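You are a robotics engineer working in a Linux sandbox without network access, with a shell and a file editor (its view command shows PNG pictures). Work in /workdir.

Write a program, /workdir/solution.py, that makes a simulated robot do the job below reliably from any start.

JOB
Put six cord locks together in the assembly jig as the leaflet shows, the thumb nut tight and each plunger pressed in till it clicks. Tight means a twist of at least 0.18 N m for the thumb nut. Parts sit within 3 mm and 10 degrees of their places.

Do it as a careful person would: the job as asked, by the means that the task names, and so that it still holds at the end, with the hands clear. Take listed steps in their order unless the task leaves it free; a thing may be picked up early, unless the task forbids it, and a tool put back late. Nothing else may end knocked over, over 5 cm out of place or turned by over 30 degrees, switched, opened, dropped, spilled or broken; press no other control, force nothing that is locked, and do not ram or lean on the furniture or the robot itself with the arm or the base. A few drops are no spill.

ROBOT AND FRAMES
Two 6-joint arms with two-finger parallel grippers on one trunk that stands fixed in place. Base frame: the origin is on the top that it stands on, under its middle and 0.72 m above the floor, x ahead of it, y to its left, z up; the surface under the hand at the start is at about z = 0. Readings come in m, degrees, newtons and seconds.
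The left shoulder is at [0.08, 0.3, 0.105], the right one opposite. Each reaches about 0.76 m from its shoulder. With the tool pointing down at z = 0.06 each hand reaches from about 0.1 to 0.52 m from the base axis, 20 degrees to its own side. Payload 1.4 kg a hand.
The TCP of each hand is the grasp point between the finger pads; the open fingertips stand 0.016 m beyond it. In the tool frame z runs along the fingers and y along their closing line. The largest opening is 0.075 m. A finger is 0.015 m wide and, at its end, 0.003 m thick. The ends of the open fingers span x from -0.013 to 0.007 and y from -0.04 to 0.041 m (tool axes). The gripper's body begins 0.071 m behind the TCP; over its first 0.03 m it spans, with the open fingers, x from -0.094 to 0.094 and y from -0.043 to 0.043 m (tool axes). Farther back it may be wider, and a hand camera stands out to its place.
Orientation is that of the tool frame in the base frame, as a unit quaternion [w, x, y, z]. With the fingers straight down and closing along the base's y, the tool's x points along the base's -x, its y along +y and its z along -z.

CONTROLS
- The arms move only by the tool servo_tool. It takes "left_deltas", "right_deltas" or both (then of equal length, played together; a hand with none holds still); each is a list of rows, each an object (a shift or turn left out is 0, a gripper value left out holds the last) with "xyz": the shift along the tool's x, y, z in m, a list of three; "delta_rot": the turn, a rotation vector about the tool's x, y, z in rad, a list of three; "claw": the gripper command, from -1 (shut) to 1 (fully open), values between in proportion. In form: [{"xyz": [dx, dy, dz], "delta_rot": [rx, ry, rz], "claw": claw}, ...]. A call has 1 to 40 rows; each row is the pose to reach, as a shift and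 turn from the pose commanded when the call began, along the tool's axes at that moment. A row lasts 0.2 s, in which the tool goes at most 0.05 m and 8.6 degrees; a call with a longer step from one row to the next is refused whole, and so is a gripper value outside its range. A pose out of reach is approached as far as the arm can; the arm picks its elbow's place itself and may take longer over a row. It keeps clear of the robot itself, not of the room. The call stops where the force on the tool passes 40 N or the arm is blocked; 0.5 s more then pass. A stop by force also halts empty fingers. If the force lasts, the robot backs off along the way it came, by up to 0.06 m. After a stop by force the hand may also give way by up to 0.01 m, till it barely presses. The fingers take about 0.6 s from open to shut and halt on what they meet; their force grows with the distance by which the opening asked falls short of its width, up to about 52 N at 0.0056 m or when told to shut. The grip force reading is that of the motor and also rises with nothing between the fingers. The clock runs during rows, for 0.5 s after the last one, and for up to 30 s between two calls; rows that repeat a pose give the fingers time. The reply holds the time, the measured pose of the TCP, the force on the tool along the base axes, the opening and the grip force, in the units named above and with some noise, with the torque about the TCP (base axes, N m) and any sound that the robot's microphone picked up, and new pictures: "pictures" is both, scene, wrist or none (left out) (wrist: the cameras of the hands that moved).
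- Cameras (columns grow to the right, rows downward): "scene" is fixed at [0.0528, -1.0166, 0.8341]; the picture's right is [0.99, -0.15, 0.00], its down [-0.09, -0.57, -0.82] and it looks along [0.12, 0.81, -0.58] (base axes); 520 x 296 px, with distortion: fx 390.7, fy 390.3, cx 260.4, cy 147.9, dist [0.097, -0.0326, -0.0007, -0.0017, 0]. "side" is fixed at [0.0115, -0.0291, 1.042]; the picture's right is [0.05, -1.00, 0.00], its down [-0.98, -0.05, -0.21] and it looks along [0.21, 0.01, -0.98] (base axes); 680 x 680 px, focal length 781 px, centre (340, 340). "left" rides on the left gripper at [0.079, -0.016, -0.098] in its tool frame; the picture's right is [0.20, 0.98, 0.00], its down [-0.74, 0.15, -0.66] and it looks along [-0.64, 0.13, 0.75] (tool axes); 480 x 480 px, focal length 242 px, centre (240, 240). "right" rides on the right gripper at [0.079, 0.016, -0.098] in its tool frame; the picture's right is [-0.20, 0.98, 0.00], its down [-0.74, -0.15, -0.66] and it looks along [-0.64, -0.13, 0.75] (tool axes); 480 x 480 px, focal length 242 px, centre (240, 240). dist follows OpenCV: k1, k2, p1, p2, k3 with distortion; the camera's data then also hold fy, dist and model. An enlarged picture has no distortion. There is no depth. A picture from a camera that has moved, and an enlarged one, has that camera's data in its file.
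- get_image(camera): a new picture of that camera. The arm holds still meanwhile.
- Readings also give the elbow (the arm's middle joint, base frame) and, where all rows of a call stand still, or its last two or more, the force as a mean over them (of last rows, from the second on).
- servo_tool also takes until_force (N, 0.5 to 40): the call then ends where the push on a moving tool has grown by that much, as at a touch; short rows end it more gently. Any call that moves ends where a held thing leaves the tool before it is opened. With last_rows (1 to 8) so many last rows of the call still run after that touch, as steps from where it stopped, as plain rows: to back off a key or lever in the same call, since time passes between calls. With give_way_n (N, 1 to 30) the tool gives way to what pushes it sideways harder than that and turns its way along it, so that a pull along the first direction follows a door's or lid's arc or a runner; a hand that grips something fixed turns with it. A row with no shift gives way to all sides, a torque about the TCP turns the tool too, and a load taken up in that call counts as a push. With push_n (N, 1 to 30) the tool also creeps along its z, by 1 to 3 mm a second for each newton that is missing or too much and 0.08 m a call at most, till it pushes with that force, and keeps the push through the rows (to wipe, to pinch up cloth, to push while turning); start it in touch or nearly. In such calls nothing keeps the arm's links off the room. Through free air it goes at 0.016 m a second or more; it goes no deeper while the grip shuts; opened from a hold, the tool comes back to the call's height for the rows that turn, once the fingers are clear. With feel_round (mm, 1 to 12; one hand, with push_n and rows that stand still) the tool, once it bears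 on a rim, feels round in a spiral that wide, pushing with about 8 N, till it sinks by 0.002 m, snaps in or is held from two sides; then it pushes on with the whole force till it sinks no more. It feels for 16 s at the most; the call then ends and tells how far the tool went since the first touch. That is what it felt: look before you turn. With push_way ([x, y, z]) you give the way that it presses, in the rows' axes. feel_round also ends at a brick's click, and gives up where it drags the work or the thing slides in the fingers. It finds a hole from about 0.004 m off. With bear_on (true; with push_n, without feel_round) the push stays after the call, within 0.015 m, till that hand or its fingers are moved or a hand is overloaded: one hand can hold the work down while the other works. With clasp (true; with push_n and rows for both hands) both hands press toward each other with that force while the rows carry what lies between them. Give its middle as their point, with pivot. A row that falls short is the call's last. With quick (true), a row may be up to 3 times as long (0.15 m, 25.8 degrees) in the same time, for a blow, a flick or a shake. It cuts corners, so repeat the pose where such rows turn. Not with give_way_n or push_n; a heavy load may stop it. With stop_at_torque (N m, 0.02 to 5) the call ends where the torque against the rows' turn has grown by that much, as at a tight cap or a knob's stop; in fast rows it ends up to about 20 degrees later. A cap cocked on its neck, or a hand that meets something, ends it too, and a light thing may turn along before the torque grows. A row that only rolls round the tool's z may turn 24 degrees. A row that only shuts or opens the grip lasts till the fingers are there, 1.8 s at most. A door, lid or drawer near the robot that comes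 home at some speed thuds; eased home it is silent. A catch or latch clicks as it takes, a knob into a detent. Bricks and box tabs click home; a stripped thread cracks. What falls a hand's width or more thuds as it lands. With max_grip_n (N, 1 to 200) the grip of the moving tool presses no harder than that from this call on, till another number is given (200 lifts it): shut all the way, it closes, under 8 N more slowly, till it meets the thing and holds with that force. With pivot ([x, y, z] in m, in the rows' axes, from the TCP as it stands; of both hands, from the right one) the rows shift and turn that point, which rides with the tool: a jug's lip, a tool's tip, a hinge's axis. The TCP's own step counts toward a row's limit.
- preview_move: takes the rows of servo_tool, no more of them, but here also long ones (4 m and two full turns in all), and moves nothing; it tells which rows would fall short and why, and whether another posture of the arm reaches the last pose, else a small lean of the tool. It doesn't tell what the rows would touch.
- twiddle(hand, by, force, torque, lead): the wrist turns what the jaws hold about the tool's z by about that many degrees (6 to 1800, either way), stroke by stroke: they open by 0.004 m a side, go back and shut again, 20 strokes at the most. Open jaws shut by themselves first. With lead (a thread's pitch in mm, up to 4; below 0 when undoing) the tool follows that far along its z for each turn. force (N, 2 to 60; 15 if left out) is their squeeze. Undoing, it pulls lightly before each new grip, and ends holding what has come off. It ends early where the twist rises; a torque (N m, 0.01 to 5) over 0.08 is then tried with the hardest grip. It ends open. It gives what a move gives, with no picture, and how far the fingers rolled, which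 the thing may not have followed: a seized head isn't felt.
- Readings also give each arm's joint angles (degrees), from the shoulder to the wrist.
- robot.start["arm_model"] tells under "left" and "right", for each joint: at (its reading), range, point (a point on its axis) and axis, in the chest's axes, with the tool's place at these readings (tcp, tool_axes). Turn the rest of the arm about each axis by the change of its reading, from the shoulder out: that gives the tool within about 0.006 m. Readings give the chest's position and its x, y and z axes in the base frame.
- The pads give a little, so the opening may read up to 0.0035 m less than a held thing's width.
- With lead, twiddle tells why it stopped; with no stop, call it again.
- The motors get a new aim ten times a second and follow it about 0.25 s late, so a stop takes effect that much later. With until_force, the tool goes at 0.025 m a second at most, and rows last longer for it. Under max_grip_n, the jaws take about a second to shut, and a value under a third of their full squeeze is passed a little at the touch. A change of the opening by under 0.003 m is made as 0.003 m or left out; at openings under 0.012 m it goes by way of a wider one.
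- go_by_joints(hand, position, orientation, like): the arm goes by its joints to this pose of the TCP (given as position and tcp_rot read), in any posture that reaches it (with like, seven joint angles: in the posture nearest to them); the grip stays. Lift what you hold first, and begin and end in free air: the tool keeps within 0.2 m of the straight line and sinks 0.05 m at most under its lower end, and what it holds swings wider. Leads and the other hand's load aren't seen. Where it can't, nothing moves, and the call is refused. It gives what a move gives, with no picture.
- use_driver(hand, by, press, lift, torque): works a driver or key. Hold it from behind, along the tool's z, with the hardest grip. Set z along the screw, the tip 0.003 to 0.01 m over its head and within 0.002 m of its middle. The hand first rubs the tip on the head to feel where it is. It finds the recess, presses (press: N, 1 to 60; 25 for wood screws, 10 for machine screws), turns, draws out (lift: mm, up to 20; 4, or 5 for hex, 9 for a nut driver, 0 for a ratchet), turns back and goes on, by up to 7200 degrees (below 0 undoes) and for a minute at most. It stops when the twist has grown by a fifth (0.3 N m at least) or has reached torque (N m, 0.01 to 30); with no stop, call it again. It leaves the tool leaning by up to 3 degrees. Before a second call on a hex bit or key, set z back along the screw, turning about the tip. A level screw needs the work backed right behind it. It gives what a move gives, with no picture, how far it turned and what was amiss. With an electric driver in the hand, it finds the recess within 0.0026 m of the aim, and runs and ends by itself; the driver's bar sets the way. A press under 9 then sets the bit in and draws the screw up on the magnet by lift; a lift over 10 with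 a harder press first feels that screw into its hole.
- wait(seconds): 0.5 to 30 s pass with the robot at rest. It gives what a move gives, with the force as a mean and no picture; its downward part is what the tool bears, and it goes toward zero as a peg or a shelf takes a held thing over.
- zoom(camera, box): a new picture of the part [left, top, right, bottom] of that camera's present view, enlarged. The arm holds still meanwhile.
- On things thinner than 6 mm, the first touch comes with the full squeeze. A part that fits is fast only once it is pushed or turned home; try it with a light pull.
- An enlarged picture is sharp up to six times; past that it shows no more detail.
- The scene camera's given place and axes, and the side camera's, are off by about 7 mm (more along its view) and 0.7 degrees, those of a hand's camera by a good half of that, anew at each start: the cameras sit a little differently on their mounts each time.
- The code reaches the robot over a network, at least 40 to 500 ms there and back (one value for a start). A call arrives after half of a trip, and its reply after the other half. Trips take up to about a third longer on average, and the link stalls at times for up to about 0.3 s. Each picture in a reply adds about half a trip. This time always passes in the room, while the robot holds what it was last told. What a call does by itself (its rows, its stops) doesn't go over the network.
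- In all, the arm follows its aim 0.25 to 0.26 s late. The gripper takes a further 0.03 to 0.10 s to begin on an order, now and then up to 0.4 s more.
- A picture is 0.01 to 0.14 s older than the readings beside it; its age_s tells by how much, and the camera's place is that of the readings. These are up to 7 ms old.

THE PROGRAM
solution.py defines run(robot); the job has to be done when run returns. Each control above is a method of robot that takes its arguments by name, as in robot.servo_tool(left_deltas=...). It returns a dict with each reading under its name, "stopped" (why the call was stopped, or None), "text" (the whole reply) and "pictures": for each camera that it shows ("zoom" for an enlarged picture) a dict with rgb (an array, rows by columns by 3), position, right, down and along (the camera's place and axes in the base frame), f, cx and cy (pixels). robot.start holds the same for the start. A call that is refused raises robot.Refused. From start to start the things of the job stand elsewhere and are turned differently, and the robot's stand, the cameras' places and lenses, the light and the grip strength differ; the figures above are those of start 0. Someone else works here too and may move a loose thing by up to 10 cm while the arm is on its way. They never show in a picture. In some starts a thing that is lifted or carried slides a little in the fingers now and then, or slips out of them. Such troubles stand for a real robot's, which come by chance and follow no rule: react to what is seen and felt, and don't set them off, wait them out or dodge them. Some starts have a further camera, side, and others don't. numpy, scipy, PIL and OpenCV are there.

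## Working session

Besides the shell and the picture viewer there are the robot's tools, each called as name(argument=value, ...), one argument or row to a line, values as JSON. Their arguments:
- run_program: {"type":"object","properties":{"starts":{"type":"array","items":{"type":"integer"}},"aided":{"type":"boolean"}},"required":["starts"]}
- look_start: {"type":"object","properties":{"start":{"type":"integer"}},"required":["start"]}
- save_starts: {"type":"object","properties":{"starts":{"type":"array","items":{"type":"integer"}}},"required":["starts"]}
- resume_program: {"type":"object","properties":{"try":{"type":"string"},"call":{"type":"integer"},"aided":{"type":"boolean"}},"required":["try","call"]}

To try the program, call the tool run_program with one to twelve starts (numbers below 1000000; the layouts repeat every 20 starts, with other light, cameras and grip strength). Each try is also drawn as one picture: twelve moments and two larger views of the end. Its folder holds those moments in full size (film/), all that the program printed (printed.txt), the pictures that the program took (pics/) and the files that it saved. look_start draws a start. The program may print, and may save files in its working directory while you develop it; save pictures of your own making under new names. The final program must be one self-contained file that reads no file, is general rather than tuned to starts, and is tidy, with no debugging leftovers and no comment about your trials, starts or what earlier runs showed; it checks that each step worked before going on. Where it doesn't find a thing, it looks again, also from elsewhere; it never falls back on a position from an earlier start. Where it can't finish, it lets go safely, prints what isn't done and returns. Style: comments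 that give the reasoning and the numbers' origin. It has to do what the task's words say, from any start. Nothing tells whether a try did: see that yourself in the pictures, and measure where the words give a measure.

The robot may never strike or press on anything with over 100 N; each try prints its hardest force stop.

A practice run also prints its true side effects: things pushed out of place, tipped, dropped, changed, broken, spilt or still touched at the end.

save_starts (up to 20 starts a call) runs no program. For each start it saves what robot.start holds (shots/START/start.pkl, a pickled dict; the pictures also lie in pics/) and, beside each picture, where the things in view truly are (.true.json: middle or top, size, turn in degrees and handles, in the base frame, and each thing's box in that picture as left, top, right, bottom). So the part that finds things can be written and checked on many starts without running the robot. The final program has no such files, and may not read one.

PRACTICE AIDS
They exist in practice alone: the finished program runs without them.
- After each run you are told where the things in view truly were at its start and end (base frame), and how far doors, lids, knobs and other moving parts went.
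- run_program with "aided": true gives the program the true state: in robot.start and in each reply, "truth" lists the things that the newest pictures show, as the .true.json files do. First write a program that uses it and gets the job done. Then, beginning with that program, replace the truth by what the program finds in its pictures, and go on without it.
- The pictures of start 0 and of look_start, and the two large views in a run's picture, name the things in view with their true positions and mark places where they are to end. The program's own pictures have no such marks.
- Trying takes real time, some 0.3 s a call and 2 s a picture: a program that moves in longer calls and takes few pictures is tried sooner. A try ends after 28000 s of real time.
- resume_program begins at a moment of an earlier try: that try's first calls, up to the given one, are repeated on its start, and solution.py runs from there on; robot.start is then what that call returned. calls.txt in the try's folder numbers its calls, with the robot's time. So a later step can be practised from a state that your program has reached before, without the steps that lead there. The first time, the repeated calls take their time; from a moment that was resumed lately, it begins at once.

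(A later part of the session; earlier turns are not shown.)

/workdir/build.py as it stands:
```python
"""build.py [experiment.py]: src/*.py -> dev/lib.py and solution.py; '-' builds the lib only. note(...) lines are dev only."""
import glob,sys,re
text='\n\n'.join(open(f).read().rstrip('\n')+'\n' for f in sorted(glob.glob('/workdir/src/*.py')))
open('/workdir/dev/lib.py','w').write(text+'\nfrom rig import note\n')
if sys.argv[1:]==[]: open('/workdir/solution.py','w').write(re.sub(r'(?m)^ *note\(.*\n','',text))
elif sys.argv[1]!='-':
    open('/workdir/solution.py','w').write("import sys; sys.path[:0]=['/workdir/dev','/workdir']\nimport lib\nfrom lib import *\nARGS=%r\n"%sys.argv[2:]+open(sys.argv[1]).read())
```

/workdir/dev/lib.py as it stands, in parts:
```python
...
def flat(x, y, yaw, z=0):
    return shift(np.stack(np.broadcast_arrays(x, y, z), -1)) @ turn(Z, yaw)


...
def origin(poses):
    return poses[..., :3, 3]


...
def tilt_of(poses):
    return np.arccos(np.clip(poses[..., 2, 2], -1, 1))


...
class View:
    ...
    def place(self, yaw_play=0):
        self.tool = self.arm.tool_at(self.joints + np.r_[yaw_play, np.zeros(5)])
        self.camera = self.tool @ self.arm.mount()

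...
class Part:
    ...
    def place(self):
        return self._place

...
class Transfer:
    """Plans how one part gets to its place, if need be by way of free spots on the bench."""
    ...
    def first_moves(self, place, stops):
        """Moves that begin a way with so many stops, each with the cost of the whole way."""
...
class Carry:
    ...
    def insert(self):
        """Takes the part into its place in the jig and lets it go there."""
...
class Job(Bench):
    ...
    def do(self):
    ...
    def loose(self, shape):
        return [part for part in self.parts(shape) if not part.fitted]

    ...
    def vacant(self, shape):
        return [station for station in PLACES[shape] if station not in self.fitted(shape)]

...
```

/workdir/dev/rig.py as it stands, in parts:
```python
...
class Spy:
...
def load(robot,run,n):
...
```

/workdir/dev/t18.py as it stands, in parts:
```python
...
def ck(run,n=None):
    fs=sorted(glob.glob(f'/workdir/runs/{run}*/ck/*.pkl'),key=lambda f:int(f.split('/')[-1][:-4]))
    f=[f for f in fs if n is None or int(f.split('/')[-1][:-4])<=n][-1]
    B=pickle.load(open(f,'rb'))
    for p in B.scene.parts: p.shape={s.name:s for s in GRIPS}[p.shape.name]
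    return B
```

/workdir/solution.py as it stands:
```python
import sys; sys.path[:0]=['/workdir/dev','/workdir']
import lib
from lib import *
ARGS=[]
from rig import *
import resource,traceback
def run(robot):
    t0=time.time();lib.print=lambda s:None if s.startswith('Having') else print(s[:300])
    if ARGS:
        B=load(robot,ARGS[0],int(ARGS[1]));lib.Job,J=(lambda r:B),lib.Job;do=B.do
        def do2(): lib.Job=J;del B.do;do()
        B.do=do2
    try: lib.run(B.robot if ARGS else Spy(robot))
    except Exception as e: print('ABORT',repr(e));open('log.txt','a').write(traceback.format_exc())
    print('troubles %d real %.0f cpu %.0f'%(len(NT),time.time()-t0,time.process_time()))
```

```bash
cd /workdir && cat > exp/full.py <<'EOF'
from rig import *
import resource,traceback
def run(robot):
    t0=time.time();lib.print=lambda s:None if s.startswith('Having') else print(s[:300])
    if ARGS:
        B=load(robot,ARGS[0],int(ARGS[1]));lib.Job,J=(lambda r:B),lib.Job;do=B.do
        def do2(): lib.Job=J;del B.do;do()
        B.do=do2
    try: lib.run(B.robot if ARGS else Spy(robot))
    except Exception as e: print('ABORT',repr(e));open('log.txt','a').write(traceback.format_exc())
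    print('troubles %d real %.0f cpu %.0f'%(len(NT),time.time()-t0,time.process_time()))
EOF
python3 - <<'EOF'
import sys;sys.path.insert(0,'dev');from ed import sub
sub('m_',"contrast > .45 and","contrast > .3 and")
EOF
python3 build.py exp/full.py; python3 -c "import sys;sys.path.insert(0,'dev');import lib"
```

```text
(no output)
```

run_program(
  starts=[201,202,204,205],
  aided=true,
)

```text
start 201: the program ran to its end; ended at 2100 s after 1329 calls; force stops 0; side effects: none; picture: runs/034_start201/film.png
truly, at the start (base frame, m): keeper bar middle [0.389, 0.211, 0.006], turned -93.0 degrees; cord lock ball middle [0.259, 0.164, 0.01], turned 113.0 degrees; small spring middle [0.34, 0.144, 0.005], turned 58.0 degrees; cord lock ball middle [0.229, 0.436, 0.01], turned -37.0 degrees; cord lock ball middle [0.419, -0.084, 0.01], turned 97.0 degrees; cord lock ball middle [0.201, 0.306, 0.01], turned -63.0 degrees; cord lock ball middle [0.414, 0.012, 0.01], turned -132.0 degrees; small spring middle [0.447, 0.176, 0.005], turned 165.0 degrees; cord lock ball middle [0.409, -0.031, 0.01], turned -67.0 degrees; thumb nut middle [0.232, -0.116, 0.008], turned -80.0 degrees; loose plunger middle [0.317, -0.202, 0.006], turned 110.0 degrees; loose plunger middle [0.44, -0.144, 0.006], turned 19.0 degrees; loose plunger middle [0.129, 0.041, 0.006], turned -63.0 degrees; loose plunger middle [0.306, 0.084, 0.006], turned -178.0 degrees; loose plunger middle [0.449, -0.211, 0.006], turned -87.0 degrees; loose plunger middle [0.152, -0.141, 0.006], turned 11.0 degrees
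truly, at the end (base frame, m): keeper bar middle [0.22, 0.073, 0.024], turned 90.0 degrees; cord lock ball middle [0.22, 0.145, 0.019], turned 89.0 degrees; cord lock ball middle [0.22, 0.113, 0.019], turned -90.0 degrees; cord lock ball middle [0.22, 0.032, 0.019], turned 90.0 degrees; cord lock ball middle [0.22, 0.178, 0.019], turned -91.0 degrees; cord lock ball middle [0.22, -0.001, 0.019], turned -90.0 degrees; cord lock ball middle [0.22, -0.032, 0.019], turned 89.0 degrees; thumb nut middle [0.22, 0.073, 0.038], turned -102.0 degrees; loose plunger middle [0.246, 0.278, 0.006], turned -113.0 degrees; loose plunger middle [0.22, -0.001, 0.032], turned 90.0 degrees; loose plunger middle [0.22, 0.145, 0.032], turned -91.0 degrees; loose plunger middle [0.22, 0.178, 0.032], turned 88.0 degrees; loose plunger middle [0.22, 0.113, 0.032], turned -90.0 degrees; loose plunger middle [0.22, -0.032, 0.032], turned 89.0 degrees; ball board middle [0.31, 0.208, 0.005], turned -90.0 degrees; sample tube middle [0.261, -0.301, 0.033], turned 0.0 degrees
ABORT SystemError('time cap')
troubles 10 real 2902 cpu 135

start 202: the program ran to its end; ended at 1480 s after 1101 calls; force stops 0; side effects: none; picture: runs/034_start202/film.png
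truly, at the start (base frame, m): keeper bar middle [0.462, 0.114, 0.006], turned -96.0 degrees; cord lock ball middle [0.331, 0.308, 0.01], turned -6.0 degrees; small spring middle [0.499, -0.184, 0.005], turned 24.0 degrees; cord lock ball middle [0.419, 0.317, 0.01], turned -26.0 degrees; cord lock ball middle [0.225, 0.009, 0.01], turned -60.0 degrees; cord lock ball middle [0.312, -0.071, 0.01], turned -101.0 degrees; small spring middle [0.208, -0.094, 0.005], turned -77.0 degrees; cord lock ball middle [0.177, 0.234, 0.01], turned -104.0 degrees; small spring middle [0.479, -0.088, 0.005], turned 140.0 degrees; cord lock ball middle [0.22, 0.128, 0.01], turned -86.0 degrees; small spring middle [0.433, -0.046, 0.005], turned 15.0 degrees; thumb nut middle [0.129, -0.107, 0.008], turned 111.0 degrees; loose plunger middle [0.335, 0.027, 0.006], turned 1.0 degrees; loose plunger middle [0.259, -0.225, 0.006], turned 145.0 degrees; loose plunger middle [0.127, -0.168, 0.006], turned -128.0 degrees; loose plunger middle [0.212, -0.032, 0.006], turned -7.0 degrees
truly, at the end (base frame, m): keeper bar middle [0.27, 0.022, 0.024], turned 90.0 degrees; cord lock ball middle [0.27, 0.064, 0.019], turned -89.0 degrees; small spring middle [0.27, 0.096, 0.016], turned 8.0 degrees; cord lock ball middle [0.27, 0.127, 0.019], turned -92.0 degrees; cord lock ball middle [0.27, -0.018, 0.019], turned -90.0 degrees; cord lock ball middle [0.27, -0.082, 0.019], turned -89.0 degrees; small spring middle [0.271, -0.083, 0.016], turned -136.0 degrees; cord lock ball middle [0.27, -0.05, 0.019], turned -90.0 degrees; small spring middle [0.27, 0.065, 0.016], turned 154.0 degrees; cord lock ball middle [0.27, 0.095, 0.019], turned -90.0 degrees; small spring middle [0.27, -0.019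, 0.016], turned -175.0 degrees; thumb nut middle [0.27, 0.023, 0.038], turned -11.0 degrees; loose plunger middle [0.27, 0.127, 0.032], turned 88.0 degrees; loose plunger middle [0.27, -0.05, 0.032], turned -90.0 degrees; loose plunger middle [0.27, -0.082, 0.032], turned -89.0 degrees; loose plunger middle [0.27, -0.018, 0.032], turned -89.0 degrees
All six cord locks are put together.
troubles 1 real 2037 cpu 97

start 204: the program ran to its end; ended at 2040 s after 1416 calls; force stops 0; side effects: none; picture: runs/034_start204/film.png
truly, at the start (base frame, m): keeper bar middle [0.44, 0.248, 0.006], turned -90.0 degrees; cord lock ball middle [0.393, 0.165, 0.01], turned 54.0 degrees; small spring middle [0.331, -0.087, 0.005], turned -86.0 degrees; cord lock ball middle [0.334, 0.474, 0.01], turned -109.0 degrees; cord lock ball middle [0.307, 0.106, 0.01], turned 22.0 degrees; small spring middle [0.488, 0.085, 0.005], turned -123.0 degrees; cord lock ball middle [0.139, 0.371, 0.01], turned 141.0 degrees; cord lock ball middle [0.436, 0.009, 0.009], turned 88.0 degrees; small spring middle [0.499, 0.128, 0.005], turned 173.0 degrees; cord lock ball middle [0.229, 0.051, 0.01], turned -14.0 degrees; small spring middle [0.485, -0.048, 0.005], turned -88.0 degrees; thumb nut middle [0.465, -0.097, 0.008], turned 13.0 degrees; loose plunger middle [0.219, -0.059, 0.006], turned -73.0 degrees; loose plunger middle [0.165, -0.015, 0.006], turned 38.0 degrees; loose plunger middle [0.1, 0.147, 0.006], turned 109.0 degrees; loose plunger middle [0.492, 0.293, 0.006], turned -68.0 degrees
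truly, at the end (base frame, m): keeper bar middle [0.27, 0.122, 0.024], turned 90.0 degrees; cord lock ball middle [0.27, 0.163, 0.019], turned 90.0 degrees; small spring middle [0.27, 0.05, 0.016], turned 3.0 degrees; cord lock ball middle [0.27, 0.195, 0.019], turned 89.0 degrees; cord lock ball middle [0.27, 0.081, 0.019], turned -91.0 degrees; cord lock ball middle [0.27, 0.227, 0.019], turned 87.0 degrees; cord lock ball middle [0.27, 0.017, 0.019], turned 87.0 degrees; cord lock ball middle [0.27, 0.049, 0.019], turned -91.0 degrees; small spring middle [0.27, 0.226, 0.016], turned -79.0 degrees; thumb nut middle [0.27, 0.123, 0.038], turned 101.0 degrees; loose plunger middle [0.27, 0.081, 0.032], turned -92.0 degrees; loose plunger middle [0.27, 0.163, 0.032], turned -90.0 degrees; loose plunger middle [0.27, 0.195, 0.032], turned 89.0 degrees; loose plunger middle [0.27, 0.049, 0.032], turned 88.0 degrees; loose plunger middle [0.27, 0.227, 0.032], turned 86.0 degrees; loose plunger middle [0.27, 0.017, 0.032], turned 86.0 degrees
All six cord locks are put together.
troubles 5 real 2677 cpu 152

start 205: the program ran to its end; ended at 2280 s after 1249 calls; force stops 0; side effects: none; picture: runs/034_start205/film.png
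truly, at the start (base frame, m): keeper bar middle [0.431, 0.219, 0.006], turned -90.0 degrees; cord lock ball middle [0.199, 0.1, 0.01], turned 65.0 degrees; cord lock ball middle [0.495, 0.066, 0.01], turned 85.0 degrees; cord lock ball middle [0.197, 0.188, 0.01], turned -75.0 degrees; cord lock ball middle [0.493, 0.161, 0.01], turned 41.0 degrees; cord lock ball middle [0.2, 0.282, 0.01], turned 54.0 degrees; cord lock ball middle [0.323, -0.029, 0.01], turned -115.0 degrees; small spring middle [0.493, -0.083, 0.005], turned 76.0 degrees; thumb nut middle [0.195, 0.047, 0.008], turned 79.0 degrees; loose plunger middle [0.284, 0.26, 0.006], turned -178.0 degrees; loose plunger middle [0.218, -0.22, 0.006], turned 140.0 degrees; loose plunger middle [0.459, -0.127, 0.006], turned 100.0 degrees; loose plunger middle [0.494, -0.19, 0.006], turned -34.0 degrees; loose plunger middle [0.496, -0.143, 0.006], turned 80.0 degrees; loose plunger middle [0.196, -0.049, 0.006], turned -107.0 degrees; sample tube middle [0.377, -0.282, 0.033], turned 47.0 degrees
truly, at the end (base frame, m): keeper bar middle [0.27, 0.023, 0.024], turned 90.0 degrees; cord lock ball middle [0.27, 0.095, 0.019], turned 88.0 degrees; cord lock ball middle [0.27, -0.082, 0.019], turned -91.0 degrees; cord lock ball middle [0.27, 0.063, 0.019], turned -90.0 degrees; cord lock ball middle [0.27, 0.127, 0.019], turned -91.0 degrees; cord lock ball middle [0.27, -0.05, 0.019], turned -94.0 degrees; cord lock ball middle [0.27, -0.018, 0.019], turned -91.0 degrees; thumb nut middle [0.27, 0.023, 0.038], turned 138.0 degrees; loose plunger middle [0.27, 0.127, 0.032], turned 88.0 degrees; loose plunger middle [0.27, 0.063, 0.032], turned 89.0 degrees; loose plunger middle [0.27, -0.082, 0.032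], turned 88.0 degrees; loose plunger middle [0.27, -0.018, 0.032], turned -91.0 degrees; loose plunger middle [0.27, -0.05, 0.032], turned -94.0 degrees; loose plunger middle [0.27, 0.095, 0.032], turned 88.0 degrees; sample tube middle [0.245, -0.351, 0.033], turned -31.0 degrees; sample tube middle [0.311, -0.351, 0.033], turned 0.0 degrees
All six cord locks are put together.
troubles 0 real 2917 cpu 121
```

```bash
cd /workdir && grep TROUBLE runs/034*/log.txt; tail -60 runs/034_start201/log.txt | grep -v lag | cut -c1-220
```

```text
runs/034_start201/log.txt:963 TROUBLE the right arm has no clear way
runs/034_start201/log.txt:966 TROUBLE the right arm has no clear way
runs/034_start201/log.txt:1112 TROUBLE the right arm has no clear way
runs/034_start201/log.txt:1182 TROUBLE the plunger hasn't stayed as it was put
runs/034_start201/log.txt:1202 TROUBLE the plunger hasn't stayed as it was put
runs/034_start201/log.txt:1235 TROUBLE the plunger hasn't stayed as it was put
runs/034_start201/log.txt:1268 TROUBLE the plunger hasn't stayed as it was put
runs/034_start201/log.txt:1289 TROUBLE the plunger hasn't stayed as it was put
runs/034_start201/log.txt:1309 TROUBLE the plunger hasn't stayed as it was put
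runs/034_start201/log.txt:1329 TROUBLE the plunger hasn't stayed as it was put
runs/034_start202/log.txt:424 TROUBLE something is in the way of the left hand
runs/034_start204/log.txt:877 TROUBLE the plunger has slid in the fingers
runs/034_start204/log.txt:887 TROUBLE the plunger isn't where it was
runs/034_start204/log.txt:1064 TROUBLE the fingers don't have the plunger
runs/034_start204/log.txt:1173 TROUBLE the plunger hasn't clicked
runs/034_start204/log.txt:1357 TROUBLE something is in the way of the left hand
1299 track 0.67 0.89 [ 0.59 -0.47  0.06]
1299 down [-0.77  0.34 -0.57]
1303 hold 11.70 0.88 [0.42 0.95 0.01] [-4.83 -5.73 -6.28]
1309 inspect [219.11 370.05   6.39] 0.00 ('plunger', array([219.25, 369.05,   5.83]), np.float64(79.0), np.float64(0.82))
1309 TROUBLE the plunger hasn't stayed as it was put
1309 move plunger [219.25 369.05   5.83] 15.51 left False [0.   0.98 0.19]
1312 track 0.80 0.89 [ 0.62 -0.4  -0.  ]
1314 track 0.79 0.94 [-0.32  0.18 -0.  ]
1319 track 0.77 0.88 [-0.03  0.47  0.04]
1319 down [-0.05 -0.46 -0.52]
1323 hold 11.70 0.75 [-0.17  0.75 -0.02] [-0.48 -5.68 -3.25]
1329 inspect [230.72 280.24   6.09] 0.00 ('plunger', array([229.66, 280.01,   5.83]), np.float64(78.0), np.float64(0.76))
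1329 TROUBLE the plunger hasn't stayed as it was put
1329 move plunger [229.66 280.01   5.83] 15.45 left False [0.   0.98 0.19]
Traceback (most recent call last):
  File "solution.py", line 13, in run
    try: lib.run(B.robot if ARGS else Spy(robot))
         ~~~~~~~^^^^^^^^^^^^^^^^^^^^^^^^^^^^^^^^^
  File "/workdir/dev/lib.py", line 2297, in run
    job.do()
    ~~~~~~^^
  File "/workdir/dev/lib.py", line 2020, in do
    self.step()
    ~~~~~~~~~^^
  File "/workdir/dev/lib.py", line 2038, in step
    self.bring(shape)
    ~~~~~~~~~~^^^^^^^
  File "/workdir/dev/lib.py", line 2108, in bring
    hand = Carry(self, part, self.plan(part))
                             ~~~~~~~~~^^^^^^
  File "/workdir/dev/lib.py", line 2100, in plan
    if all(map(move.arm.allows_posture, ends)):
       ~~~^^^^^^^^^^^^^^^^^^^^^^^^^^^^^^^^^^^^
  File "/workdir/dev/lib.py", line 331, in allows_posture
    if body_room(self, joints[None])[0] > SURELY_CLEAR or self.allows(way):
                                                          ~~~~~~~~~~~^^^^^
  File "/workdir/dev/lib.py", line 323, in allows
    answer = self.robot.preview_move(**{self.hand + '_deltas': self.rows(path)})['text']
             ~~~~~~~~~~~~~~~~~~~~~~~^^^^^^^^^^^^^^^^^^^^^^^^^^^^^^^^^^^^^^^^^^^^
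  File "/workdir/dev/rig.py", line 10, in f
    if time.time()-T0>CAP[0]: raise SystemError('time cap')
                              ^^^^^^^^^^^^^^^^^^^^^^^^^^^^^
SystemError: time cap
```

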